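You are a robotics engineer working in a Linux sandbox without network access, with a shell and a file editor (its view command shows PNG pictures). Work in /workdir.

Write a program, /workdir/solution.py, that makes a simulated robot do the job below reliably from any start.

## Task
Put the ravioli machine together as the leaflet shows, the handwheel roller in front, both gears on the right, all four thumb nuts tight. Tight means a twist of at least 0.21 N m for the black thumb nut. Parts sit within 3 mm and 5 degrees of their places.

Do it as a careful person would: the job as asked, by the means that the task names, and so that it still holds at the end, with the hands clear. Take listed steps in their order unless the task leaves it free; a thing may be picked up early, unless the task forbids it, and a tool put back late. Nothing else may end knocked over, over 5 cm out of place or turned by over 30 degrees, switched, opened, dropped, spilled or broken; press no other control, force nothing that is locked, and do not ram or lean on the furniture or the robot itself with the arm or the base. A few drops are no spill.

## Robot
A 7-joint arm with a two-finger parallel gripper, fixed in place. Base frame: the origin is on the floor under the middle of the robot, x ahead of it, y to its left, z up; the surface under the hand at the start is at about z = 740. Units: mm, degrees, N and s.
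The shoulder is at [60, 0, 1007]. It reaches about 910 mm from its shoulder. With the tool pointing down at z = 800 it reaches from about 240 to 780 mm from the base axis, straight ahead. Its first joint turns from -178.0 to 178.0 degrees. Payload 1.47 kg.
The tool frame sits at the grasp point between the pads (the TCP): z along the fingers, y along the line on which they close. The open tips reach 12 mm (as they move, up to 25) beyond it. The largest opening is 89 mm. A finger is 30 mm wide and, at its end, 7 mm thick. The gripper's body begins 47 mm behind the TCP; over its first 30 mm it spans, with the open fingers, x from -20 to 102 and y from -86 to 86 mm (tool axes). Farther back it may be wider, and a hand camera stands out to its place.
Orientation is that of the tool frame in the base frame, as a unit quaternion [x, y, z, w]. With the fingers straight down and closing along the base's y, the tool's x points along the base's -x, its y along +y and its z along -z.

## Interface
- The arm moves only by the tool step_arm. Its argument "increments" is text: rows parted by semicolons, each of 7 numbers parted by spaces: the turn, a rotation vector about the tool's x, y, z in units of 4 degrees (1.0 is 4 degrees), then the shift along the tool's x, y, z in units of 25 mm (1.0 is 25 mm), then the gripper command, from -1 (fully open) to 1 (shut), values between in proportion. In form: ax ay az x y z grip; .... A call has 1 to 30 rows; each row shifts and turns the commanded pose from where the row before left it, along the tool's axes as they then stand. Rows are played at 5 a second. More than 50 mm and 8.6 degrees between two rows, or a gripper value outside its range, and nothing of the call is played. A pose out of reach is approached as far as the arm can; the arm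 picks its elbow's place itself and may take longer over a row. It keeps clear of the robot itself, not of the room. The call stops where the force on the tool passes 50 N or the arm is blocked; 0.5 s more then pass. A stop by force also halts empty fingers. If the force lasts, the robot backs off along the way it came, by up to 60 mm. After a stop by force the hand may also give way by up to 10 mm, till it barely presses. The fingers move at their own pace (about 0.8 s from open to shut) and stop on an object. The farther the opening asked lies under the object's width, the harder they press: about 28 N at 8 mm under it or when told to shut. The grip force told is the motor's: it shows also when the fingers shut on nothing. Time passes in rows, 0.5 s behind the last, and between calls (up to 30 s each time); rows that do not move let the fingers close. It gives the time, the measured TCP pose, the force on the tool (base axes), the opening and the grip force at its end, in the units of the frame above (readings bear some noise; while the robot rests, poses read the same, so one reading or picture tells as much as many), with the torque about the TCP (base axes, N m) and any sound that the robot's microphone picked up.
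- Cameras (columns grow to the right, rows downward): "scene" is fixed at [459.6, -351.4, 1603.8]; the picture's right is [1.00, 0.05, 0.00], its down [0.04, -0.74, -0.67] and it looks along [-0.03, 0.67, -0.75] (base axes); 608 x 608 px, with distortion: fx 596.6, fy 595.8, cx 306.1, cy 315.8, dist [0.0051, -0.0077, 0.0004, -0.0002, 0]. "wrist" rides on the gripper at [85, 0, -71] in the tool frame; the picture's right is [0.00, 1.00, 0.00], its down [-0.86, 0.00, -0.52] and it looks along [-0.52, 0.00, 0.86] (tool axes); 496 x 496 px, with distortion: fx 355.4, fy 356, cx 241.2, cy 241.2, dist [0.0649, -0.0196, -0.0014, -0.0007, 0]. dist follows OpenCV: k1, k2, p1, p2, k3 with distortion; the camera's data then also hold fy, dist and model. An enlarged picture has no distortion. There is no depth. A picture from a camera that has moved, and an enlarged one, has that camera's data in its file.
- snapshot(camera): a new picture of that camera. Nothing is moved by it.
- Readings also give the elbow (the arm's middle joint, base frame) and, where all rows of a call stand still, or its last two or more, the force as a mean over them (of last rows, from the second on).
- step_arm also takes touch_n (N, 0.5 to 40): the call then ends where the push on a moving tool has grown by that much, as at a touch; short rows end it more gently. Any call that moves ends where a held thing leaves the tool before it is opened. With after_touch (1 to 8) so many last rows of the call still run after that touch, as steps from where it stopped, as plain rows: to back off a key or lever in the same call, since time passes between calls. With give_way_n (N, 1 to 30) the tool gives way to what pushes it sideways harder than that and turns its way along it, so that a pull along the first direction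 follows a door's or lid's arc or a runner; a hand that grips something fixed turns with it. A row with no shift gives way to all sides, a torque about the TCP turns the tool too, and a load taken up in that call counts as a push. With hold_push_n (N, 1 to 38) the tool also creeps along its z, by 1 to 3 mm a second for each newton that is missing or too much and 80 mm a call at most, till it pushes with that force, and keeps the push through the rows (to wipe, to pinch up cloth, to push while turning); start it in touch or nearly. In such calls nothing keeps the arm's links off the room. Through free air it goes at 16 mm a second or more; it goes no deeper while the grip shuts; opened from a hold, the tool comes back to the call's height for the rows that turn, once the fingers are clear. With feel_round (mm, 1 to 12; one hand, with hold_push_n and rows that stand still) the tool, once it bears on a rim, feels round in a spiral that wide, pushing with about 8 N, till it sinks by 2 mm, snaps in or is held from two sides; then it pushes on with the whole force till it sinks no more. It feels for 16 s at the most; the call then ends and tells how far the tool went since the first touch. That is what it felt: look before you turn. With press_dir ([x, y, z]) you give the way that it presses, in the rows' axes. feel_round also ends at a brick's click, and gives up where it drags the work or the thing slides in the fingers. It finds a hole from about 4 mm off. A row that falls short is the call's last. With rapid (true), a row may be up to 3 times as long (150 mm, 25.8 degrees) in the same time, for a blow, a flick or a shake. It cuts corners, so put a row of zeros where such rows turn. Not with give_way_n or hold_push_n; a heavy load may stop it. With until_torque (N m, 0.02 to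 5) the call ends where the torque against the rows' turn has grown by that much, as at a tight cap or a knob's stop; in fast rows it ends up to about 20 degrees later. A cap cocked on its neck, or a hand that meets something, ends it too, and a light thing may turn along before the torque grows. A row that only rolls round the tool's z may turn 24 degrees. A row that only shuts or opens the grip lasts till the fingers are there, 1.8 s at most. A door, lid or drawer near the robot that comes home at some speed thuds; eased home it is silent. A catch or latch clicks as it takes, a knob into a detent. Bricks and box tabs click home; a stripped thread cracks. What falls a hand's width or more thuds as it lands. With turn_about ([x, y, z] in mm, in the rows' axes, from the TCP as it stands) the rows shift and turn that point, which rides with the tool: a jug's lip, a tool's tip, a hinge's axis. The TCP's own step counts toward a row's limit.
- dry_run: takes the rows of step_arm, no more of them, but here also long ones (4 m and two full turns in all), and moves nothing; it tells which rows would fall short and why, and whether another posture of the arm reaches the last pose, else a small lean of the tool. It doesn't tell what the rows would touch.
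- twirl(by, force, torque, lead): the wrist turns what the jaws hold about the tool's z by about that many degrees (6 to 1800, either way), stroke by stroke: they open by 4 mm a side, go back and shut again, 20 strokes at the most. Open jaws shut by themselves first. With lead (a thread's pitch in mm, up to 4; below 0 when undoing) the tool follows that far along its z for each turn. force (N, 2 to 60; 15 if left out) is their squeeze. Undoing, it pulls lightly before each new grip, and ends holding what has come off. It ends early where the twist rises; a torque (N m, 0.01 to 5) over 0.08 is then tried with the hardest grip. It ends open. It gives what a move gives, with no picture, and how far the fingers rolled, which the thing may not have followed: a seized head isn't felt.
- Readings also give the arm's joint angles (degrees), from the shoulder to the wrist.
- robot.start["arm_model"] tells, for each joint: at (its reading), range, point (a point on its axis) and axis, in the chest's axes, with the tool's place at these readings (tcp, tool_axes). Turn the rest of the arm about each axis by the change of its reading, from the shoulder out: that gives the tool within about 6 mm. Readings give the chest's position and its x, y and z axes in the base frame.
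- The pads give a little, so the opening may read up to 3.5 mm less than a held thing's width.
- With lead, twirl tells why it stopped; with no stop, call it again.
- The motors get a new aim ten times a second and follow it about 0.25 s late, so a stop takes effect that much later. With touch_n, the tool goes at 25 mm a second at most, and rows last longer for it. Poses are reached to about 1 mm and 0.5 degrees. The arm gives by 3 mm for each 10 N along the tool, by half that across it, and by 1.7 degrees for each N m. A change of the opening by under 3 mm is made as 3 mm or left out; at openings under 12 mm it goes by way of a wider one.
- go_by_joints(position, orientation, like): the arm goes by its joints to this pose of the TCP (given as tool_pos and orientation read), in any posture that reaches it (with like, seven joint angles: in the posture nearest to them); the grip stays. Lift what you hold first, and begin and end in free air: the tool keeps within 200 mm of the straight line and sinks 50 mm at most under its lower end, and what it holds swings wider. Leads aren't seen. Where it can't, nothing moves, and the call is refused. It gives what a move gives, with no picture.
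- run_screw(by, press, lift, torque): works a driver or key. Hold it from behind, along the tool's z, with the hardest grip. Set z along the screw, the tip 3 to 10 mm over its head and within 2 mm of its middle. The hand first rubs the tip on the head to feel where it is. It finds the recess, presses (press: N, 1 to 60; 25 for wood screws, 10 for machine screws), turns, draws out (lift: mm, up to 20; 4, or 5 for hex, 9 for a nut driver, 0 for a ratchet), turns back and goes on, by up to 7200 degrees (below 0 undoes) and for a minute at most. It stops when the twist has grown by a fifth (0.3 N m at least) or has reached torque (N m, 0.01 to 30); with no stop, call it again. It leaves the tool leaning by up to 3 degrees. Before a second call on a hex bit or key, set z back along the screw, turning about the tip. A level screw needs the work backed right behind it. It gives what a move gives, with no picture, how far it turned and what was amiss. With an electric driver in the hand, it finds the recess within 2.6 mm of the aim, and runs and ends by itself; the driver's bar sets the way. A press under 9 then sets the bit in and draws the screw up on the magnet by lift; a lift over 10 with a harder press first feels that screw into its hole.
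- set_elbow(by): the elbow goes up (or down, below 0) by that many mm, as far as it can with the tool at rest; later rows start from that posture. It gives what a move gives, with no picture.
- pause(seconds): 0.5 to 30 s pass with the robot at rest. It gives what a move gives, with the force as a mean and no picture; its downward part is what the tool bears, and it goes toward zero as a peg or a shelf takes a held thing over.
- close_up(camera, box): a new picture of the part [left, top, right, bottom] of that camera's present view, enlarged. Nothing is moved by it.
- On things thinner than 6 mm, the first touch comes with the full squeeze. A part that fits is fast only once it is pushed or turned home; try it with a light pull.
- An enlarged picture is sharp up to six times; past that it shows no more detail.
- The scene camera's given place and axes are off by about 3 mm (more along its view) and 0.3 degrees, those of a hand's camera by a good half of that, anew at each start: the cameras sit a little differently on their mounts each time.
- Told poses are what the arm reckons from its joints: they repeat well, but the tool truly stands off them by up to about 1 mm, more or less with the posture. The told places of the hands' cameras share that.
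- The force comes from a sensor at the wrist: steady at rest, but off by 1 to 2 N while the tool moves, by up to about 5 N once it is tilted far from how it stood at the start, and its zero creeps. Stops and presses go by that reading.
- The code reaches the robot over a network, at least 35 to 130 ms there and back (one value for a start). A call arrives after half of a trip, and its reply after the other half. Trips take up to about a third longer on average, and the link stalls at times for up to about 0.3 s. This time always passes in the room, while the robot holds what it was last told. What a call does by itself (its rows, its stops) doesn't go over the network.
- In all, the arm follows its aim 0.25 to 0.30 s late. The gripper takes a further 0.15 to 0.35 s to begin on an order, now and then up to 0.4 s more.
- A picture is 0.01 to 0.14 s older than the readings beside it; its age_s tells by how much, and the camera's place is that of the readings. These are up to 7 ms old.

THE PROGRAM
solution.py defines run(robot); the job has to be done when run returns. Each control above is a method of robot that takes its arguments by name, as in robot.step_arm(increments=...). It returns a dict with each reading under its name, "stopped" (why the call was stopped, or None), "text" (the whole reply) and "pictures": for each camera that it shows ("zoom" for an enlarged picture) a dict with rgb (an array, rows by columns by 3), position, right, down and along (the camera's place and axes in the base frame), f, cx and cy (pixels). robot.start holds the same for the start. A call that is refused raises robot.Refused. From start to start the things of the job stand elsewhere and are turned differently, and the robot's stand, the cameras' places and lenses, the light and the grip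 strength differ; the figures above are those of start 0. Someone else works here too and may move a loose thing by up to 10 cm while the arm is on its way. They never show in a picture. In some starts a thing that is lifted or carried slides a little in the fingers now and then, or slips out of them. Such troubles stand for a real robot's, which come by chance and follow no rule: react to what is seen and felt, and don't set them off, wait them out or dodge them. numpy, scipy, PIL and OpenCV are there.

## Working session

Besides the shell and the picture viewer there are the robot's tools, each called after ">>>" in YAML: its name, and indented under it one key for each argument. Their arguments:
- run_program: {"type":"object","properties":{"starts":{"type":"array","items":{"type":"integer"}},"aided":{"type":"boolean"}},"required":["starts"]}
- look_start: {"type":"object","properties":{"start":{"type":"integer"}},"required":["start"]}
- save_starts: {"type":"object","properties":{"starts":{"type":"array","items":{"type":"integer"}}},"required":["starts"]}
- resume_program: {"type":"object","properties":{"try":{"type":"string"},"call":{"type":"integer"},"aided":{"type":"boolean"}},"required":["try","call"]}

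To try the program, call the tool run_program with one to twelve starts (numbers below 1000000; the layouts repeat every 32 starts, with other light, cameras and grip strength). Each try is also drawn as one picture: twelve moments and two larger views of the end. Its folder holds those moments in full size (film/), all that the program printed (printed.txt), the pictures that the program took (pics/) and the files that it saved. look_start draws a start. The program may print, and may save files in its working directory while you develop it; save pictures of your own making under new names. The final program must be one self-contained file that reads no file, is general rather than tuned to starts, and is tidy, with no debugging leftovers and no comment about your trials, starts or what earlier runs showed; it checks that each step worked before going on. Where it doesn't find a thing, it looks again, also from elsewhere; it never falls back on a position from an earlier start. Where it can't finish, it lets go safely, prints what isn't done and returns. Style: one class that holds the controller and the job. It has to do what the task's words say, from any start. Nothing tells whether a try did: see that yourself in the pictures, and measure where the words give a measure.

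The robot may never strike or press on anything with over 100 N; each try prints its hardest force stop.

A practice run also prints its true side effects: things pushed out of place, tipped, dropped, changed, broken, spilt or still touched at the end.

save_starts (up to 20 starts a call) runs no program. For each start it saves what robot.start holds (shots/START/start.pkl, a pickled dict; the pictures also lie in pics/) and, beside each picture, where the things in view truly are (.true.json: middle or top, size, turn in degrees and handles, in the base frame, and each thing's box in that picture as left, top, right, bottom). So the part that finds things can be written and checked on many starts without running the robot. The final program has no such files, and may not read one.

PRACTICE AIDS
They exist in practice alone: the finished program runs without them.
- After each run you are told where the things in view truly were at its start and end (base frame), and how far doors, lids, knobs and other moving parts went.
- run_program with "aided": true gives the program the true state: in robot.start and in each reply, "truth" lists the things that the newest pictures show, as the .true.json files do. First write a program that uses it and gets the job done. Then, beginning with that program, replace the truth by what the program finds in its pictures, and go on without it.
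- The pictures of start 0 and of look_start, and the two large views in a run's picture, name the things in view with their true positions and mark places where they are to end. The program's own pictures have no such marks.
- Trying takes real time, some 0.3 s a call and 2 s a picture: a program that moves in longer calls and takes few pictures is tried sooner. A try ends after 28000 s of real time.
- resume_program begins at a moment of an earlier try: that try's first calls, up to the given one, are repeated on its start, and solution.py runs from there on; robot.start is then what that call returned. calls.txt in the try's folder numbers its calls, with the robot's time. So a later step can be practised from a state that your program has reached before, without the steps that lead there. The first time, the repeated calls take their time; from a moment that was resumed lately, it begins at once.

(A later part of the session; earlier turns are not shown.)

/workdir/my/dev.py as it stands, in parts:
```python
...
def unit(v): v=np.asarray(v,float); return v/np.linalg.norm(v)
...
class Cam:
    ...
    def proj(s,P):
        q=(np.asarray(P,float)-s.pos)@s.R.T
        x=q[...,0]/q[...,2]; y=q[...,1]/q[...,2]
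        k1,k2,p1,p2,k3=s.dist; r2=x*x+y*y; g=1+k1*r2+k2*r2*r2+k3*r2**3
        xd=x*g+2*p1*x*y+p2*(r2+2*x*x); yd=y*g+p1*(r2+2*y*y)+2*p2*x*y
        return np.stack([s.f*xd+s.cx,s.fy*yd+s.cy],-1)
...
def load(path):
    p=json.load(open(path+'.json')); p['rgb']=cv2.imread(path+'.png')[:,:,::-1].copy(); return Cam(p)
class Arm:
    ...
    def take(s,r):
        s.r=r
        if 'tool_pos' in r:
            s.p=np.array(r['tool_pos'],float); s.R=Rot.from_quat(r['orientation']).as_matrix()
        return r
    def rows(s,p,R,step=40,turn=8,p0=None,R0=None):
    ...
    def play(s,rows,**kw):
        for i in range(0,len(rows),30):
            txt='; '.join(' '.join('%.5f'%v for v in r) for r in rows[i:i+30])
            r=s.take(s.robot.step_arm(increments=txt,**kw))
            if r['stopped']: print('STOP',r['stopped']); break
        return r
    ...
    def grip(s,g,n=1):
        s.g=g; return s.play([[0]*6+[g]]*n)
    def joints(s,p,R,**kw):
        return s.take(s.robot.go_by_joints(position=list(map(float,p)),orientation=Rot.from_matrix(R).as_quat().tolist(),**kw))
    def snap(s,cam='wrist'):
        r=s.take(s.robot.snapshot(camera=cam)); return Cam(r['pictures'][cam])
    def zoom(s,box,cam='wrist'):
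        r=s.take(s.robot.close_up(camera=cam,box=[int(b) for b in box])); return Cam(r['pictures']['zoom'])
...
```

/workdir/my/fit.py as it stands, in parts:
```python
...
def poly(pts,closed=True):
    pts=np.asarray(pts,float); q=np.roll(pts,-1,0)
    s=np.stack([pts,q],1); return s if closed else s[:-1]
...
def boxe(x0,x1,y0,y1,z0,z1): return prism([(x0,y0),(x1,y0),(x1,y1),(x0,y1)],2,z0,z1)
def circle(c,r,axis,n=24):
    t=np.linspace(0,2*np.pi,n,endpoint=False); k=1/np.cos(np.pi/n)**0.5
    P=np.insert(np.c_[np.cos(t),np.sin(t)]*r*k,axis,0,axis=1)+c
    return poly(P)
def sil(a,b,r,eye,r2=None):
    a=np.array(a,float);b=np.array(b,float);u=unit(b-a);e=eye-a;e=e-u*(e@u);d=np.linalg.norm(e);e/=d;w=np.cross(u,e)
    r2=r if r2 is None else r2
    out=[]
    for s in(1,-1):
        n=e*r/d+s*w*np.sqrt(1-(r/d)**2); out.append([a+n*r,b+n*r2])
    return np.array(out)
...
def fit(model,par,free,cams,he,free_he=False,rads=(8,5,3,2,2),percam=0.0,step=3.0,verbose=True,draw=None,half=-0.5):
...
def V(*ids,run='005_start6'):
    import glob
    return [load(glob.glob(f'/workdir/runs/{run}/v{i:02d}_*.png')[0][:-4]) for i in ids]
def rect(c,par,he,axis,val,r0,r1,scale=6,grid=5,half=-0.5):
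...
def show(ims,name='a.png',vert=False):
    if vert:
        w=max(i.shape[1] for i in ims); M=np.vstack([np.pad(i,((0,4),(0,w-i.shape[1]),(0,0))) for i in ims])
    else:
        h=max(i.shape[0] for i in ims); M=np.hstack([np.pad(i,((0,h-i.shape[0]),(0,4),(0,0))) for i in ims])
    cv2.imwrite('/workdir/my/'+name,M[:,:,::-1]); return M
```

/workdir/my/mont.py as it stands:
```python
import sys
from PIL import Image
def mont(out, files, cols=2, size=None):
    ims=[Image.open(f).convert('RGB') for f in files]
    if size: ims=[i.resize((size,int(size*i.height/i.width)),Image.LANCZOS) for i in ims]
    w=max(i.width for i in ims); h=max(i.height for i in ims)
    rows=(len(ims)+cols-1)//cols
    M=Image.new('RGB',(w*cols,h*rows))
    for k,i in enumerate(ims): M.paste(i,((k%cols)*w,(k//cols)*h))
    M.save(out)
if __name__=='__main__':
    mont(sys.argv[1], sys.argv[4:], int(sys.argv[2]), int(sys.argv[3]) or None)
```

View /workdir/my/a.png

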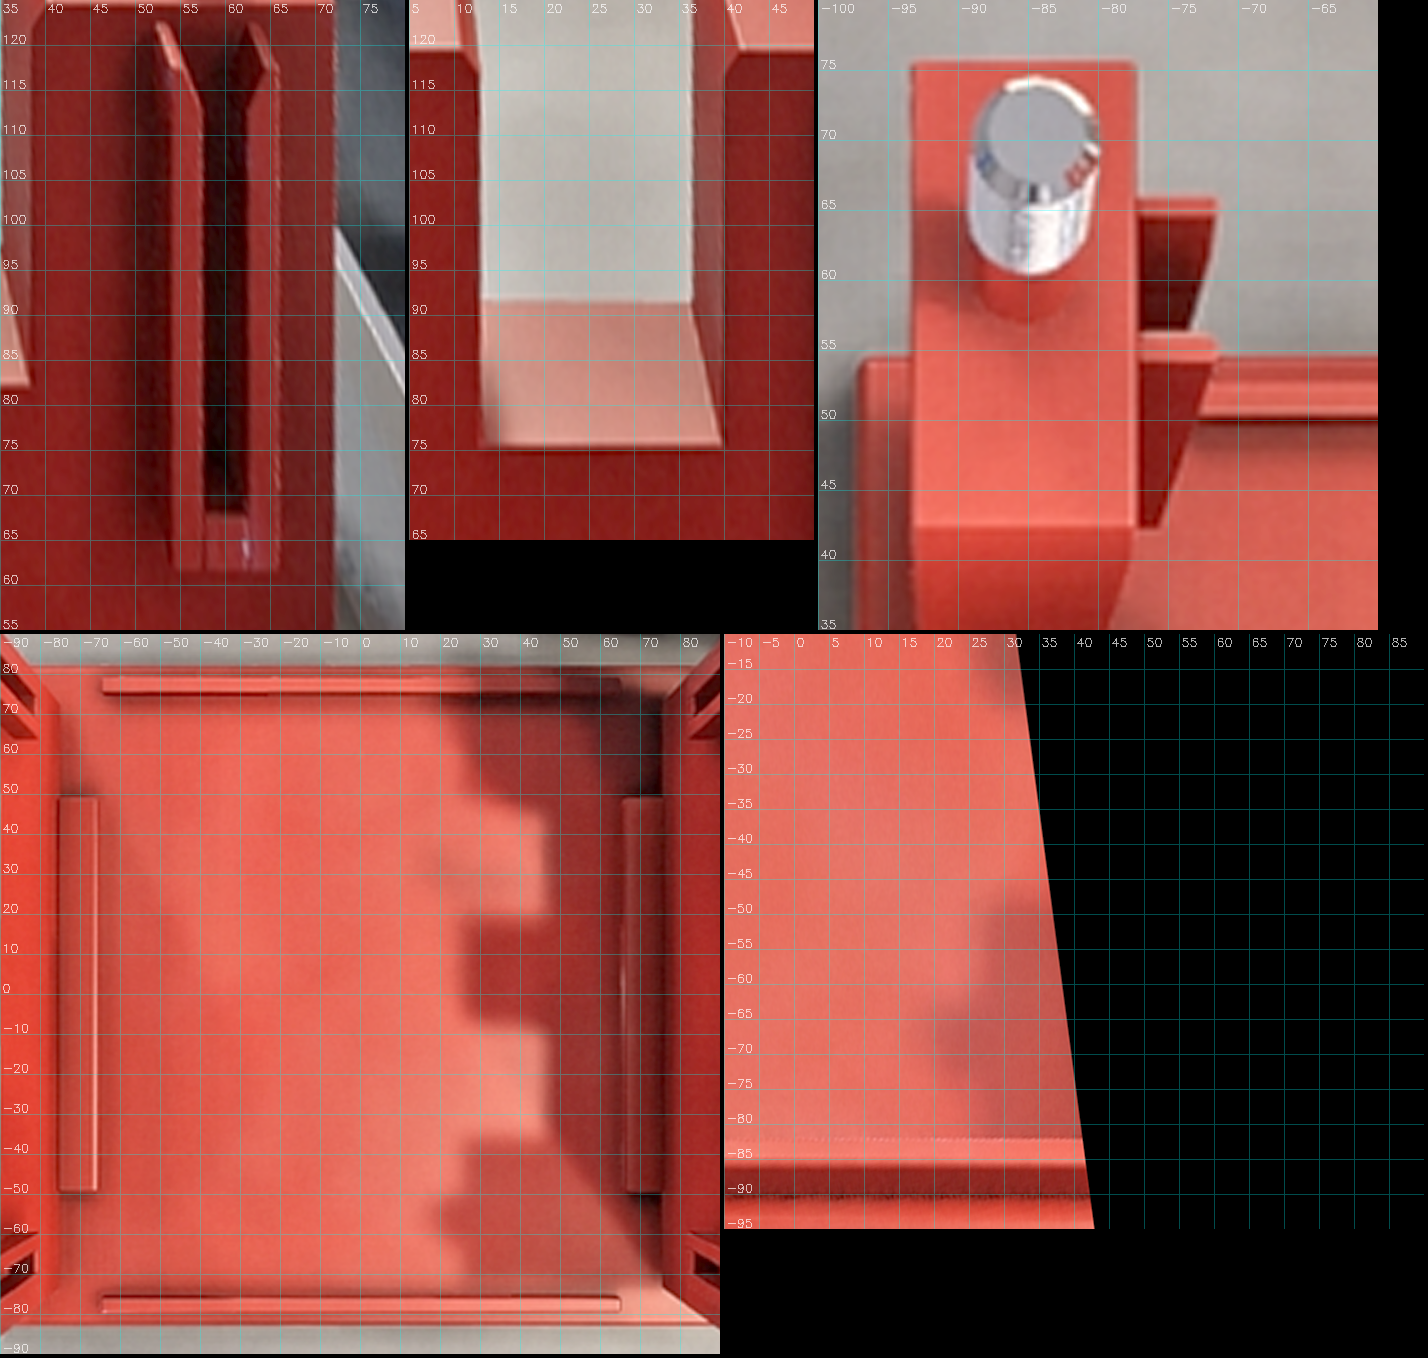

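```bash
cd /workdir/my && cat > t1.py <<'EOF'
from f_frame import *
cams=[load('/workdir/runs/004_start6/pics/%03d_zoom'%i) for i in (9,14,19,24)]+V(0,1,2,3,4,5,6,7,8,9)
par,he=pickle.load(open('frame.pkl','rb'))
par.update(gy=60,gw=5,go=11,gx=71,gz=62,gt=113,rx0=66.3,rx1=77.5,rxl=50,ry0=76,ry1=80,ryl=65,rh=16,bt=12,cz=4,cy=2)
fr=[k for k in par if k not in('z','rx1','gt')]
par,he=fit(frame,par,fr,cams,he,True,rads=(3,2,2,2),percam=0.5)
fr=fr+['z']
par,he=fit(frame,par,fr,cams,he,True,rads=(2,2),percam=0.5)
pickle.dump((par,he),open('frame2.pkl','wb'))
EOF
python3 t1.py
cat > f_parts.py <<'EOF'
from fit import *
def ns(p): return type('g',(),p)
def bearing(p,eye):
    g=ns(p)
    prof=[(g.a,g.b),(g.i,g.b),(g.i,g.c),(-g.i,g.c),(-g.i,g.b),(-g.a,g.b)]
    prof=prof+[(-x,-y) for x,y in prof]
    S=[poly([(x,y,g.h) for x,y in prof]),np.array([[(x,y,4),(x,y,g.h)] for x,y in prof])]
    S+=[np.array([[(s*g.a,-g.c,0),(s*g.a,g.c,0)] for s in(1,-1)])]
    B=[(-g.a,g.a,-g.c,g.c,0,g.h),(g.i,g.a,-g.b,g.b,0,g.h),(-g.i,-g.a,-g.b,g.b,0,g.h)]
    return np.concatenate(S),B
def bar(p,eye):
    g=ns(p)
    S=[boxe(-g.a,g.a,-g.b,g.b,0,g.h),circle([0,g.hy,g.h],g.r,2),circle([0,-g.hy,g.h],g.r,2),sil([0,0,g.h+1],[0,0,g.ph-4],g.pr,eye),circle([0,0,g.ph],g.pt,2,12)]
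    return np.concatenate(S),[(-g.a,g.a,-g.b,g.b,0,g.h),(-3,3,-3,3,0,g.ph-1)]
def hopper(p,eye):
    g=ns(p)
    S=[poly([(g.a,g.b,g.h),(-g.a,g.b,g.h),(-g.a,-g.b,g.h),(g.a,-g.b,g.h)]),poly([(g.ai,g.bi,g.h),(-g.ai,g.bi,g.h),(-g.ai,-g.bi,g.h),(g.ai,-g.bi,g.h)])]
    B=[(-g.a,g.a,-g.bb,g.bb,0,g.h),(-g.a,g.a,-g.b+5,g.b-5,40,g.h),(-g.L,g.L,-g.w,g.w,0,g.t)]
    for s in(1,-1):
        S+=[poly([(s*(g.a+3),g.w,g.t),(s*g.L,g.w,g.t),(s*g.L,-g.w,g.t),(s*(g.a+3),-g.w,g.t)],False),circle([s*g.hx,0,g.t],g.r,2)]
        S+=[np.array([[(s*g.a,t*g.b,g.h),(s*g.a,t*g.bb,0)] for t in(1,-1)])]
    return np.concatenate(S),B
def guard(p,eye):
    g=ns(p); b=(-g.a,g.a,-g.t,g.t,g.z0,g.h)
    return boxe(*b),[b,(-45,45,-8,8,0,20)]
def pan(p,eye):
    g=ns(p); S=[]
    for a,b,z in((g.a,g.b,g.h),):
        S+=[[(s*a,-b+9,z),(s*a,b-9,z)] for s in(1,-1)]+[[(-a+9,s*b,z),(a-9,s*b,z)] for s in(1,-1)]
    return np.array(S,float),[]
if __name__=='__main__':
    _,he=pickle.load(open('frame2.pkl','rb'))
    def go(name,model,par,ids,fixed=('z',),rads=(10,6,4)):
        print(name); cams=V(*ids)
        par,_=fit(model,par,['x','y','yaw'],cams,he,rads=rads,step=1.5,verbose=False)
        par,_=fit(model,par,[k for k in par if k not in fixed],cams,he,rads=(5,4,3,3),percam=0.5,step=1.5,draw=name+'.png')
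        pickle.dump(par,open(name+'.pkl','wb'))
    go('white',bearing,dict(x=392,y=516,z=740,yaw=-4,a=12.5,b=16.5,i=8.5,c=13,h=22),(12,13),rads=(16,10,6))
    go('blue',bearing,dict(x=549,y=553,z=740,yaw=-67,a=12.5,b=16.5,i=8.5,c=13,h=22),(16,),fixed=('z','h'),rads=(16,10,6))
    go('bar',bar,dict(x=432,y=-284,z=740,yaw=-58,a=12,b=75,h=12,hy=60,r=5,ph=28,pr=4,pt=2),(29,30,31))
    go('hopper',hopper,dict(x=664,y=-44,z=740,yaw=84,a=55,b=28,ai=53,bi=26,h=65,bb=16,L=97,w=14,t=3,hx=85,r=5),(23,24,25))
    go('guard',guard,dict(x=614,y=-253,z=740,yaw=-104,a=76,t=2,h=56,z0=10),(26,27,28),fixed=('z','z0'))
    go('pan',pan,dict(x=514,y=-460,z=740,yaw=-55,a=65,b=75,h=20),(32,33))
EOF
python3 f_parts.py; python3 mont.py a.png 2 744 white.png blue.png bar.png hopper.png
```

```text
med|e| 0.28 n 22520 he [ 0.84  0.42 -2.18  0.02 -0.12  0.21]
x=550.22(±0.04) y=49.53(±0.04) yaw=-89.99(±0.02) py=75.00(±0.03) bt=11.69(±0.10) H=119.39(±0.10) yc=26.56(±0.02) w=26.97(±0.03) cy=1.93(±0.03) cz=2.29(±0.16) zs=75.41(±0.10) xi=77.31(±0.03) xo=93.08(±0.04) bx=100.02(±0.05) by=83.48(±0.04) sx=85.18(±0.05) sy=60.14(±0.04) sh=147.62(±0.11) sr=4.01(±0.03) st=3.01(±0.03) gy=60.17(±0.03) gw=5.04(±0.04) go=12.00(±0.04) gx=71.32(±0.04) gz=61.53(±0.17) rx0=66.80(±0.04) rxl=49.91(±0.05) rh=11.75(±0.11) ryl=65.87(±0.12) ry0=77.09(±0.03) ry1=80.51(±0.04)
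[[-0.05  0.1   0.13 -0.   -0.   -0.  ]
 [-0.24 -0.16  0.    0.01 -0.01 -0.01]
 [ 0.06 -0.15  0.09  0.01  0.    0.01]
 [-0.04  0.26 -0.   -0.02 -0.   -0.  ]
 [-0.1   0.1   0.05 -0.01 -0.01 -0.  ]
 [ 0.09 -0.18  0.09  0.01  0.   -0.01]
 [ 0.14 -0.1  -0.04  0.01  0.01  0.  ]
 [ 0.07  0.11 -0.18 -0.    0.    0.  ]
 [ 0.15 -0.18 -0.18  0.01  0.01  0.  ]
 [-0.04 -0.11 -0.25  0.    0.    0.01]
 [ 0.07 -0.04  0.1   0.01 -0.    0.  ]
 [ 0.22  0.18  0.07 -0.01  0.01  0.  ]
 [ 0.05  0.11  0.12 -0.01 -0.   -0.  ]
 [-0.38  0.05 -0.01 -0.   -0.02  0.  ]]
med|e| 0.28 n 22545 he [ 0.84  0.56 -2.38  0.02 -0.12  0.2 ]
x=550.19(±0.04) y=49.54(±0.04) yaw=-89.99(±0.02) py=74.99(±0.03) bt=10.90(±0.12) H=118.61(±0.11) yc=26.55(±0.02) w=26.97(±0.03) cy=1.93(±0.03) cz=2.31(±0.16) zs=74.64(±0.12) xi=77.30(±0.03) xo=93.07(±0.04) bx=100.06(±0.05) by=83.50(±0.04) sx=85.17(±0.05) sy=60.14(±0.04) sh=146.84(±0.12) sr=4.01(±0.03) st=3.01(±0.03) gy=60.16(±0.03) gw=5.07(±0.04) go=12.00(±0.04) gx=71.31(±0.04) gz=60.77(±0.18) rx0=66.79(±0.04) rxl=49.90(±0.05) rh=10.96(±0.12) ryl=65.93(±0.12) ry0=77.08(±0.03) ry1=80.51(±0.04) z=741.05(±0.18)
[[-0.05  0.03  0.12 -0.   -0.   -0.  ]
 [-0.25 -0.11  0.01  0.01 -0.01 -0.01]
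 [ 0.04 -0.14  0.1   0.01  0.    0.01]
 [-0.02  0.29 -0.01 -0.02  0.   -0.  ]
 [-0.1   0.04  0.04 -0.01 -0.01 -0.  ]
 [ 0.06 -0.19  0.08  0.01  0.   -0.01]
 [ 0.13 -0.11 -0.04  0.01  0.01  0.  ]
 [ 0.08  0.1  -0.19 -0.    0.    0.  ]
 [ 0.17 -0.18 -0.18  0.01  0.02  0.  ]
 [-0.01 -0.1  -0.24  0.    0.01  0.01]
 [ 0.05  0.02  0.13  0.01 -0.01  0.  ]
 [ 0.22  0.12  0.04 -0.    0.01  0.  ]
 [ 0.03  0.16  0.13 -0.01 -0.   -0.  ]
 [-0.35  0.09  0.   -0.   -0.02  0.  ]]
white
med|e| 0.21 n 363 he [ 0.84  0.56 -2.38  0.02 -0.12  0.2 ]
x=392.90(±0.10) y=515.79(±0.10) yaw=-4.14(±0.05) a=12.51(±0.02) b=16.44(±0.03) i=8.57(±0.02) c=13.06(±0.03) h=21.66(±0.05)
[[-0.   -0.09 -0.01  0.   -0.    0.  ]
 [-0.06 -0.04  0.01  0.   -0.   -0.  ]]
blue
med|e| 0.37 n 192 he [ 0.84  0.56 -2.38  0.02 -0.12  0.2 ]
x=547.92(±0.18) y=552.14(±0.14) yaw=-67.12(±0.07) a=12.39(±0.02) b=16.49(±0.06) i=8.45(±0.03) c=12.93(±0.05)
[[-0.  0. -0.  0.  0.  0.]]
bar/workdir/my/fit.py:25: RuntimeWarning: invalid value encountered in sqrt
  n=e*r/d+s*w*np.sqrt(1-(r/d)**2); out.append([a+n*r,b+n*r2])
/workdir/my/fit.py:60: RuntimeWarning: invalid value encountered in cast
  L=np.linalg.norm(S[:,1]-S[:,0],axis=1); n=np.maximum(1,np.round(L/step)).astype(int)
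Traceback (most recent call last):
  File "/workdir/my/f_parts.py", line 40, in <module>
    go('bar',bar,dict(x=432,y=-284,z=740,yaw=-58,a=12,b=75,h=12,hy=60,r=5,ph=28,pr=4,pt=2),(29,30,31))
    ~~^^^^^^^^^^^^^^^^^^^^^^^^^^^^^^^^^^^^^^^^^^^^^^^^^^^^^^^^^^^^^^^^^^^^^^^^^^^^^^^^^^^^^^^^^^^^^^^^
  File "/workdir/my/f_parts.py", line 35, in go
    par,_=fit(model,par,['x','y','yaw'],cams,he,rads=rads,step=1.5,verbose=False)
          ~~~^^^^^^^^^^^^^^^^^^^^^^^^^^^^^^^^^^^^^^^^^^^^^^^^^^^^^^^^^^^^^^^^^^^^
  File "/workdir/my/fit.py", line 74, in fit
    c=fixcam(c0,he+pc[ci]); uv,n,idx=pts(par,c)
                                     ~~~^^^^^^^
  File "/workdir/my/fit.py", line 61, in pts
    k=np.repeat(np.arange(len(S)),n); f=np.concatenate([(np.arange(m)+.5)/m for m in n])
ValueError: repeats may not contain negative values.
Traceback (most recent call last):
  File "/workdir/my/mont.py", line 12, in <module>
    mont(sys.argv[1], sys.argv[4:], int(sys.argv[2]), int(sys.argv[3]) or None)
    ~~~~^^^^^^^^^^^^^^^^^^^^^^^^^^^^^^^^^^^^^^^^^^^^^^^^^^^^^^^^^^^^^^^^^^^^^^^
  File "/workdir/my/mont.py", line 4, in mont
    ims=[Image.open(f).convert('RGB') for f in files]
         ~~~~~~~~~~^^^
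FileNotFoundError: [Errno 2] No such file or directory: 'bar.png'
```

View /workdir/my/a.png

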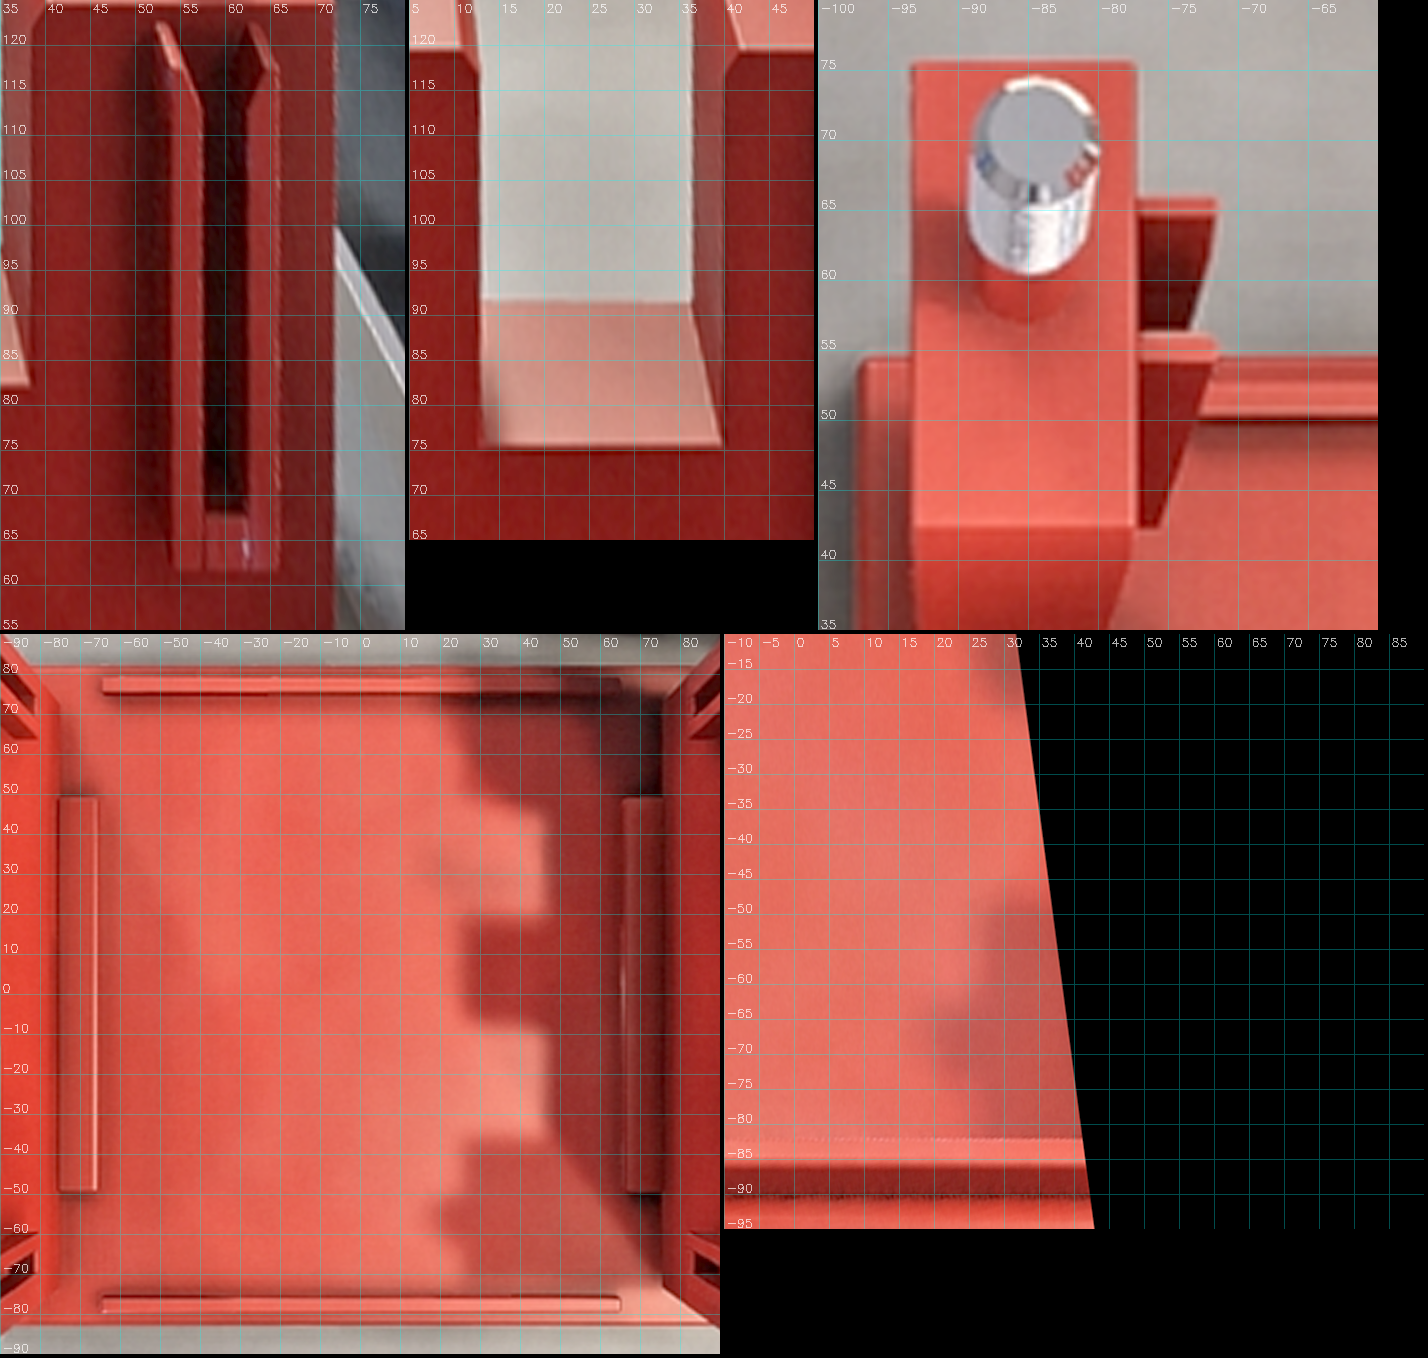

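```bash
cd /workdir/my && sed -i 's|n=e\*r/d+s\*w\*np.sqrt(1-(r/d)\*\*2)|q=min(r/d,.99); n=e*q+s*w*np.sqrt(1-q*q)|' fit.py && python3 f_parts.py && python3 mont.py a.png 2 744 white.png guard.png bar.png hopper.png
cat > t1.py <<'EOF'
from f_frame import *
cams=[load('/workdir/runs/004_start6/pics/%03d_zoom'%i) for i in (9,14,19,24)]+V(0,1,2,3,4,5,6,7,8,9)
par,he=pickle.load(open('frame2.pkl','rb'))
for k in ('H','zs','sh','gz'): par[k]+=par['z']-740
par.update(z=740,bt=8,rh=12,by=84.5,ry0=77,ry1=81)
fr=[k for k in par if k not in('z','rx1','gt')]
par,he=fit(frame,par,fr,cams,he,True,rads=(2,2,2),percam=0.5)
EOF
python3 t1.py | head -2
```

```text
white
med|e| 0.21 n 363 he [ 0.84  0.56 -2.38  0.02 -0.12  0.2 ]
x=392.90(±0.10) y=515.79(±0.10) yaw=-4.14(±0.05) a=12.51(±0.02) b=16.44(±0.03) i=8.57(±0.02) c=13.06(±0.03) h=21.66(±0.05)
[[-0.   -0.09 -0.01  0.   -0.    0.  ]
 [-0.06 -0.04  0.01  0.   -0.   -0.  ]]
blue
med|e| 0.37 n 192 he [ 0.84  0.56 -2.38  0.02 -0.12  0.2 ]
x=547.92(±0.18) y=552.14(±0.14) yaw=-67.12(±0.07) a=12.39(±0.02) b=16.49(±0.06) i=8.45(±0.03) c=12.93(±0.05)
[[-0.  0. -0.  0.  0.  0.]]
bar
med|e| 0.29 n 1109 he [ 0.84  0.56 -2.38  0.02 -0.12  0.2 ]
x=431.60(±0.08) y=-284.56(±0.08) yaw=-57.92(±0.02) a=11.75(±0.02) b=74.96(±0.06) h=11.14(±0.11) hy=60.20(±0.06) r=4.84(±0.04) ph=27.59(±0.18) pr=3.96(±0.08) pt=2.00(±0.08)
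[[ 0.04  0.03 -0.11 -0.    0.   -0.  ]
 [ 0.06  0.07  0.05 -0.    0.    0.  ]
 [-0.09  0.    0.07  0.   -0.    0.  ]]
hopper
med|e| 0.23 n 2016 he [ 0.84  0.56 -2.38  0.02 -0.12  0.2 ]
x=664.71(±0.07) y=-44.08(±0.08) yaw=83.86(±0.02) a=53.26(±0.06) b=28.12(±0.04) ai=53.31(±0.07) bi=25.03(±0.04) h=63.71(±0.30) bb=16.58(±0.22) L=97.45(±0.13) w=14.03(±0.04) t=2.44(±0.42) hx=85.44(±0.13) r=5.02(±0.06)
[[ 0.17 -0.04 -0.    0.    0.01 -0.  ]
 [ 0.16  0.05  0.01 -0.    0.01  0.  ]
 [ 0.12 -0.11 -0.01  0.01  0.01 -0.  ]]
guard
med|e| 0.11 n 1005 he [ 0.84  0.56 -2.38  0.02 -0.12  0.2 ]
x=614.28(±0.09) y=-253.82(±0.12) yaw=-103.99(±0.02) a=75.90(±0.08) t=1.99(±0.02) h=55.93(±0.15)
[[ 0.06  0.02 -0.01 -0.    0.   -0.  ]
 [ 0.02 -0.09 -0.01  0.    0.    0.  ]
 [ 0.13  0.1   0.03 -0.01  0.01  0.  ]]
pan
med|e| 0.28 n 640 he [ 0.84  0.56 -2.38  0.02 -0.12  0.2 ]
x=514.54(±0.11) y=-461.02(±0.11) yaw=-54.74(±0.04) a=64.04(±0.07) b=73.98(±0.07) h=19.36(±0.21)
[[ 0.05 -0.1  -0.07  0.    0.   -0.  ]
 [ 0.11 -0.03  0.07  0.    0.    0.  ]]
med|e| 0.27 n 20978 he [ 0.96  0.57 -2.09  0.04 -0.14  0.2 ]
x=550.21(±0.04) y=49.53(±0.04) yaw=-89.99(±0.03) py=74.96(±0.04) bt=7.13(±0.11) H=119.48(±0.09) yc=26.55(±0.02) w=26.96(±0.03) cy=1.92(±0.03) cz=2.32(±0.16) zs=75.50(±0.10) xi=77.26(±0.04) xo=93.00(±0.04) bx=99.76(±0.06) by=84.73(±0.04) sx=85.12(±0.05) sy=60.10(±0.04) sh=147.72(±0.11) sr=4.01(±0.03) st=3.01(±0.03) gy=60.14(±0.03) gw=5.04(±0.04) go=11.98(±0.04) gx=71.26(±0.04) gz=61.65(±0.17) rx0=66.84(±0.04) rxl=49.89(±0.07) rh=11.86(±0.11) ryl=66.07(±0.12) ry0=77.01(±0.04) ry1=80.47(±0.04)
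```

View /workdir/my/a.png

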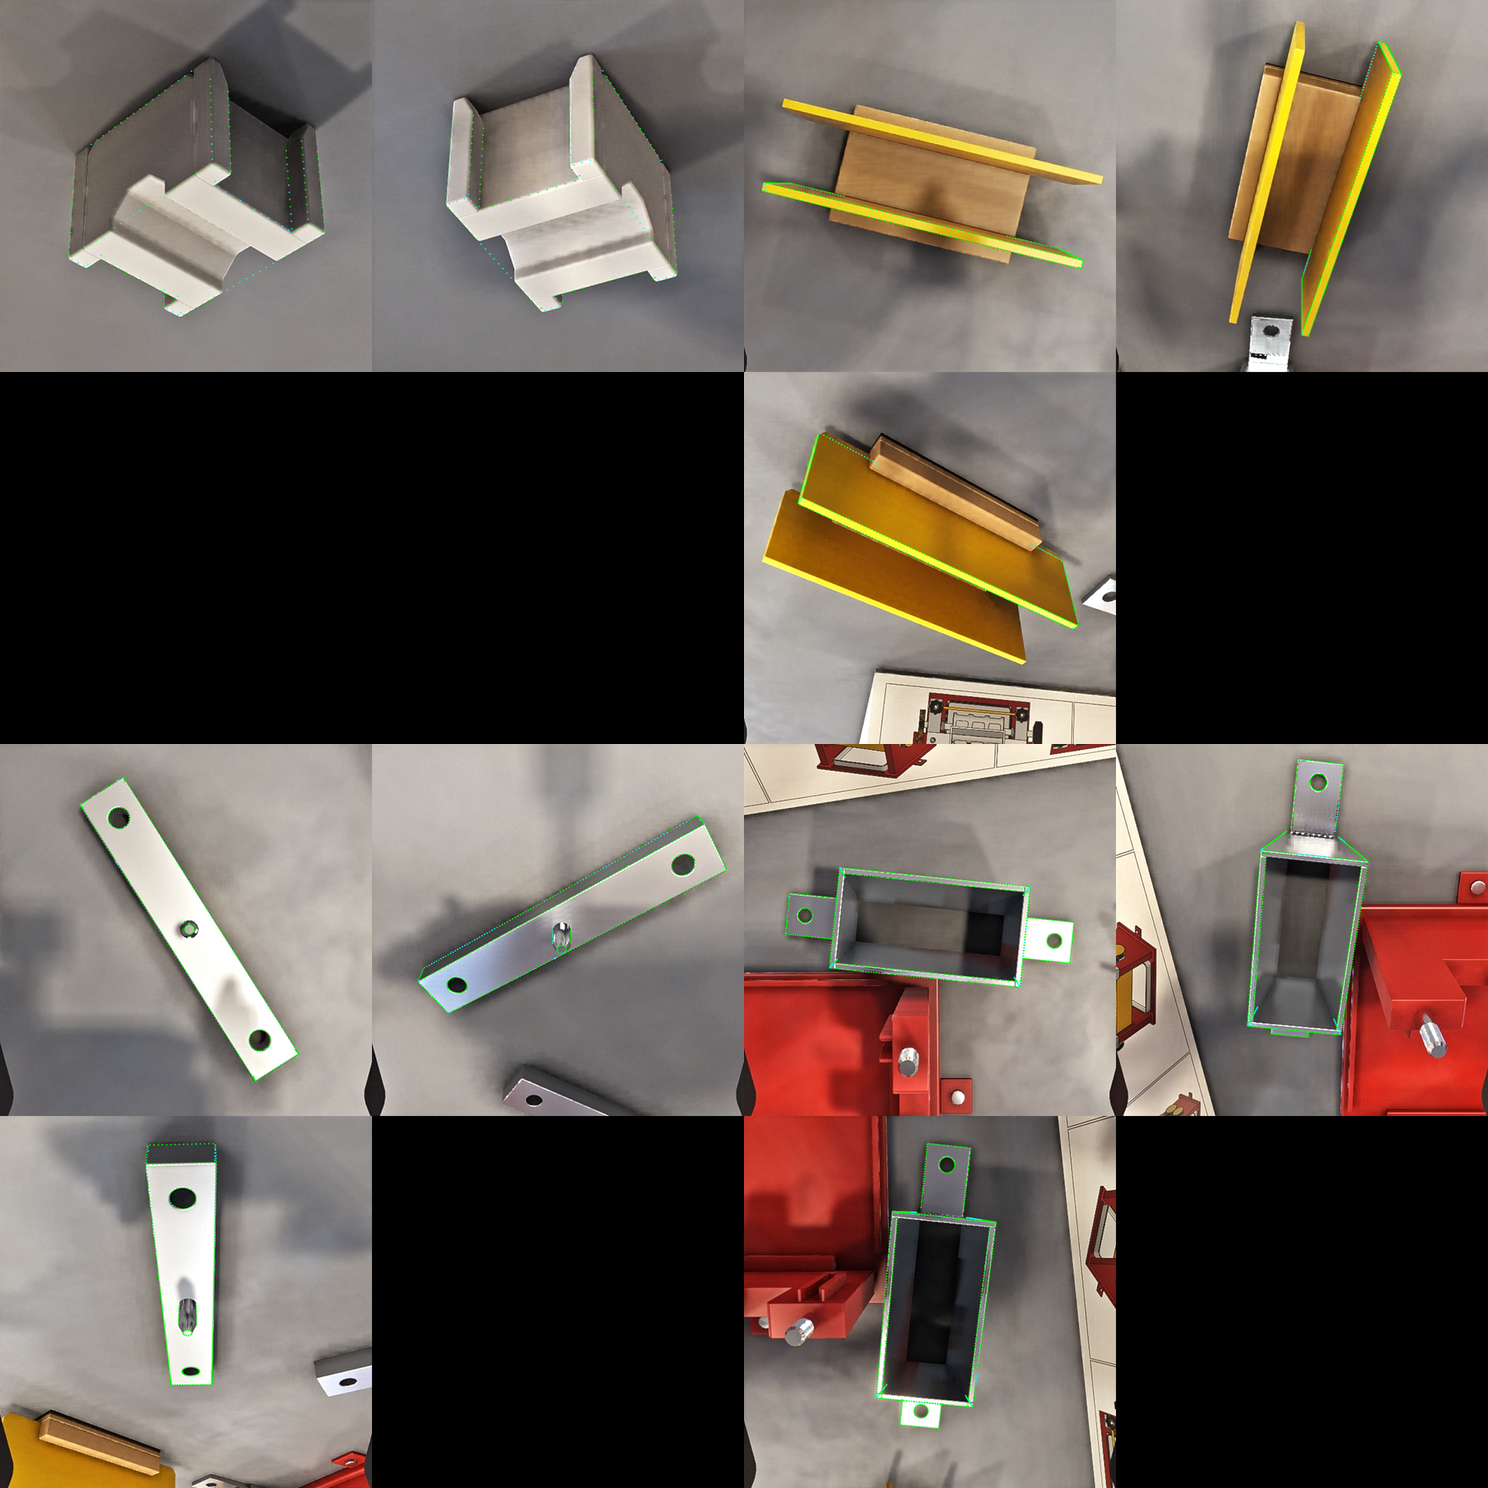

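```bash
cd /workdir/my && cat > t1.py <<'EOF'
from fit import *
_,he=pickle.load(open('frame2.pkl','rb'))
par=dict(x=552,y=303,z=740,yaw=-87)
c21,c22,c20,c18=V(21,22,20,18)
A=show([rect(c21,par,he,2,36,(-130,0),(-32,112),5.5,10),rect(c22,par,he,2,36,(0,130),(-32,112),5.5,10)])
B=rect(c20,par,he,1,0,(-130,130),(-10,80),5.5,10)
show([A,B],vert=True)
EOF
python3 t1.py
```

```text
(no output)
```

View /workdir/my/a.png

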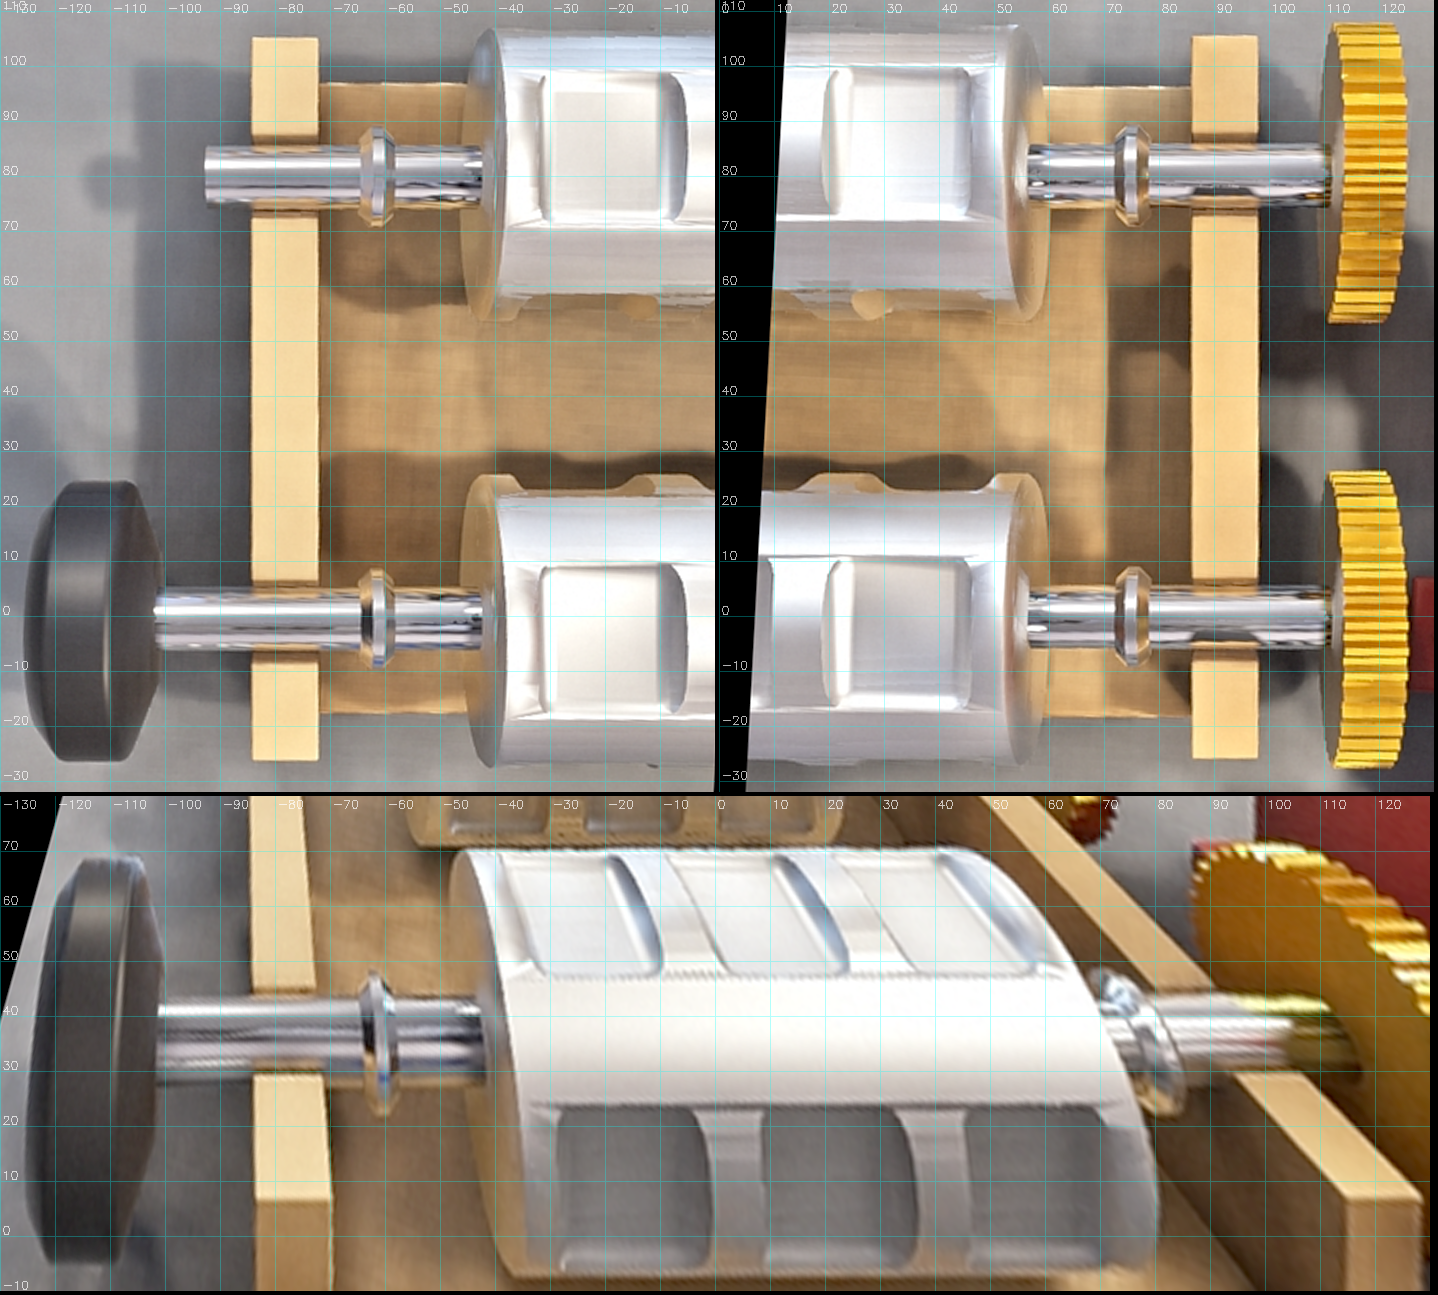

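```bash
cd /workdir && cat >> my/dev.py <<'EOF'
def rodr(w): return cv2.Rodrigues(np.asarray(w,float))[0]
def logr(R): return Rot.from_matrix(R).as_rotvec()
class Kin:
    def __init__(s,start):
        m=start['arm_model']; A=np.array(start['chest axes']).T; o=np.array(start['chest position'])
        s.at=np.array(m['at']); s.rng=np.array(m['range']); s.pt=np.array(m['point'])@A.T+o
        s.ax=np.array(m['axis'])@A.T; s.ax/=np.linalg.norm(s.ax,axis=1,keepdims=True)
        s.p0=np.array(start['tool_pos']); s.R0=Rot.from_quat(start['orientation']).as_matrix()
    def fk(s,q):
        R=np.eye(3); t=np.zeros(3); P=[];A=[]
        for i in range(7):
            P.append(R@s.pt[i]+t); A.append(R@s.ax[i])
            Ri=rodr(s.ax[i]*np.radians(q[i]-s.at[i])); t=t+R@(s.pt[i]-Ri@s.pt[i]); R=R@Ri
        return R@s.p0+t,R@s.R0,np.array(P),np.array(A)
    def ik(s,p,R,q=None):
        if q is None:
            az=np.degrees(np.arctan2(p[1]-s.pt[0,1],p[0]-s.pt[0,0])); yaw=np.degrees(np.arctan2(R[1,1],R[0,1]))+90
            q=[az,20,0,95,0,60,(az-yaw+180)%360-180]
        q=np.array(q,float); fr=[0,1,3,4,5,6]; q[2]=0
        for it in range(60):
            pp,RR,P,A=s.fk(q); e=np.r_[p-pp,logr(R@RR.T)*300]
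            if np.abs(e).max()<0.05: return q
            J=np.hstack([np.cross(A,pp-P),A*300]).T[:,fr]
            d=np.degrees(np.linalg.solve(J.T@J+50*np.eye(6),J.T@e)); q[fr]+=d*min(1,20/np.abs(d).max())
        return None
def goto(a,p,R,step=40,turn=8,still=2):
    "rows along the joint-space line"
    k=Kin(a.robot.start); q0=k.ik(a.p,a.R,a.r['joint angles']); q1=k.ik(np.asarray(p,float),R)
    assert q1 is not None,'no ik'
    n=int(np.ceil(max(np.abs(q1-q0).max()/turn*1.3,np.linalg.norm(p-a.p)/step*1.2,1)))
    rows=[];pp,RR=a.p,a.R
    for i in range(1,n+1):
        p2,R2,_,_=k.fk(q0+(q1-q0)*i/n)
        if i==n: p2,R2=np.asarray(p,float),R
        rows+=a.rows(p2,R2,48,8.4,pp,RR); pp,RR=p2,R2
    r=a.play(rows+[[0]*6+[a.g]]*still)
    a.err=(a.p-p, np.degrees(logr(R.T@a.R))); a.q=q1
    return r
def keep(a,c,name,key='zoom'):
    cv2.imwrite(name+'.png',c.rgb[:,:,::-1])
    pic={k:(np.asarray(v).tolist()) for k,v in a.r['pictures'][key].items() if k!='rgb'}
    pic.update(tool_pos=a.p.tolist(),tool_R=a.R.tolist(),opening=a.r['opening'])
    json.dump(pic,open(name+'.json','w'))
EOF
cat > solution.py <<'EOF'
import sys; sys.path.insert(0,'/workdir/my')
from dev import *
def run(robot):
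    a=Arm(robot)
    sc=Cam(robot.start['pictures']['scene'])
    p=np.array([520,-120,1080.]); v=unit(p-sc.pos); z=unit(np.array([0,0,-1.])+v*v[2])
    n=[0]
    def shot(off,size,name):
        T=a.p+a.R@np.array(off,float); uv=sc.proj(T); h=sc.f*size/2/np.linalg.norm(T-sc.pos)
        c=a.zoom([uv[0]-h,uv[1]-h,uv[0]+h,uv[1]+h],'scene'); keep(a,c,f'v{n[0]:02d}_{name}'); n[0]+=1
    for ang in (0,90,-90):
        x=Rot.from_rotvec(z*np.radians(ang)).apply(v); R=np.array([x,np.cross(z,x),z]).T
        r=goto(a,p,R); print(a.err,a.q,r['joint angles'])
        shot([20,0,-110],340,'all')
        for g in ((-1,-0.2,0.4,1) if ang==0 else (-1,1)):
            r=a.grip(g,1); print(g,r['opening'],r['time_s'],r['gripper_force']); r=a.grip(g,3); print(g,r['opening'],r['time_s'],r['gripper_force'])
            shot([0 if ang==0 else 35,0,-40],200,'fing')
            if ang==0: c=a.snap(); keep(a,c,f'v{n[0]:02d}_wrist','wrist'); n[0]+=1
        a.grip(-1)
    for g in (-0.8,-0.6,-0.4,-0.2,0,0.2,0.4,0.6,0.7,0.8,0.9,1,0.9,0.8,0.7,0.6,0.4):
        r=a.grip(g,1); print(g,r['opening'],r['time_s'],r['gripper_force'])
EOF
```

```text
(no output)
```

>>> run_program:
  starts: [3]
  aided: true

```text
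start 3: the program crashed; ended at 6 s after 2 calls; force stops 0; side effects: none; picture: runs/006_start3/film.png
truly, at the start (base frame, mm): white lower bearing middle [145.0, 779.0, 751.0], turned -20.0 degrees; blue upper bearing middle [177.0, 470.0, 751.0], turned 124.0 degrees; white lower bearing middle [360.0, 541.0, 751.0], turned -148.0 degrees; blue upper bearing middle [53.0, 710.0, 751.0], turned 129.0 degrees; white lower bearing middle [212.0, 540.0, 751.0], turned -75.0 degrees; blue upper bearing middle [136.0, 527.0, 751.0], turned -145.0 degrees; white lower bearing middle [0.0, 512.0, 751.0], turned -174.0 degrees; blue upper bearing middle [217.0, 416.0, 751.0], turned -145.0 degrees; handwheel roller middle [220.0, 630.0, 776.0], turned -45.0 degrees; plain roller middle [287.0, 676.0, 776.0], turned -45.0 degrees; catch pan middle [587.0, 30.0, 750.0], turned -50.0 degrees; yellow finger guard middle [597.0, 173.0, 771.0], turned -45.0 degrees; clamp bar middle [431.0, 198.0, 754.0], turned -60.0 degrees; yellow finger guard middle [626.0, 202.0, 771.0], turned -45.0 degrees; clamp bar middle [464.0, 135.0, 754.0], turned -45.0 degrees; filling hopper middle [629.0, 285.0, 772.0], turned -42.0 degrees
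truly, at the end (base frame, mm): white lower bearing middle [145.0, 779.0, 751.0], turned -20.0 degrees; blue upper bearing middle [177.0, 470.0, 751.0], turned 124.0 degrees; blue upper bearing middle [53.0, 710.0, 751.0], turned 129.0 degrees; white lower bearing middle [212.0, 540.0, 751.0], turned -75.0 degrees; blue upper bearing middle [136.0, 527.0, 751.0], turned -145.0 degrees; white lower bearing middle [0.0, 512.0, 751.0], turned -174.0 degrees; blue upper bearing middle [217.0, 416.0, 751.0], turned -145.0 degrees; handwheel roller middle [220.0, 630.0, 776.0], turned -45.0 degrees; plain roller middle [287.0, 676.0, 776.0], turned -45.0 degrees; catch pan middle [587.0, 30.0, 750.0], turned -50.0 degrees; yellow finger guard middle [597.0, 173.0, 771.0], turned -45.0 degrees; clamp bar middle [431.0, 198.0, 754.0], turned -60.0 degrees; yellow finger guard middle [626.0, 202.0, 771.0], turned -45.0 degrees; clamp bar middle [464.0, 135.0, 754.0], turned -45.0 degrees; filling hopper middle [629.0, 285.0, 772.0], turned -42.0 degrees; black thumb nut middle [187.0, 324.0, 749.0], turned -58.0 degrees
(array([0.6, 0.5, 0.3]), array([-0.18, -0.02,  0.07])) [  2.36  -4.95   0.   110.93 -38.58  76.92 -80.81] [51.7, -7.3, -46.1, 110.5, -43.4, 80.1, -77.3]
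Traceback (most recent call last):
  File "solution.py", line 14, in run
    shot([20,0,-110],340,'all')
    ~~~~^^^^^^^^^^^^^^^^^^^^^^^
  File "solution.py", line 10, in shot
    c=a.zoom([uv[0]-h,uv[1]-h,uv[0]+h,uv[1]+h],'scene'); keep(a,c,f'v{n[0]:02d}_{name}'); n[0]+=1
                                                         ~~~~^^^^^^^^^^^^^^^^^^^^^^^^^^^
  File "/workdir/my/dev.py", line 115, in keep
    pic.update(tool_pos=a.p.tolist(),tool_R=a.R.tolist(),opening=a.r['opening'])
                                                                 ~~~^^^^^^^^^^^
KeyError: 'opening'
```

```bash
cd /workdir && python3 - <<'EOF'
s=open('my/dev.py').read()
s=s.replace("""        if 'tool_pos' in r:
""","""        if 'tool_pos' in r:
            s.st=r
""").replace("opening=a.r['opening']","opening=a.st['opening']").replace("a.r['joint angles']","a.st['joint angles']")
s+='''
def jgo(a,p,R,still=2):
    k=Kin(a.robot.start); q1=k.ik(np.asarray(p,float),R); assert q1 is not None,'no ik'
    t=a.st['time_s']; r=a.joints(p,R,like=[float(v) for v in q1]); a.dt=r['time_s']-t; a.q=q1
    a.err0=(a.p-p, np.degrees(logr(R.T@a.R)))
    if still: r=a.play([[0]*6+[a.g]]*still)
    a.err=(a.p-p, np.degrees(logr(R.T@a.R))); return r
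'''
open('my/dev.py','w').write(s)
s=open('solution.py').read()
s=s.replace("r=goto(a,p,R); print(a.err,a.q,r['joint angles'])","r=jgo(a,p,R); print(a.dt,a.err0,a.err,a.q,r['joint angles'])")
open('solution.py','w').write(s)
EOF
```

```text
(no output)
```

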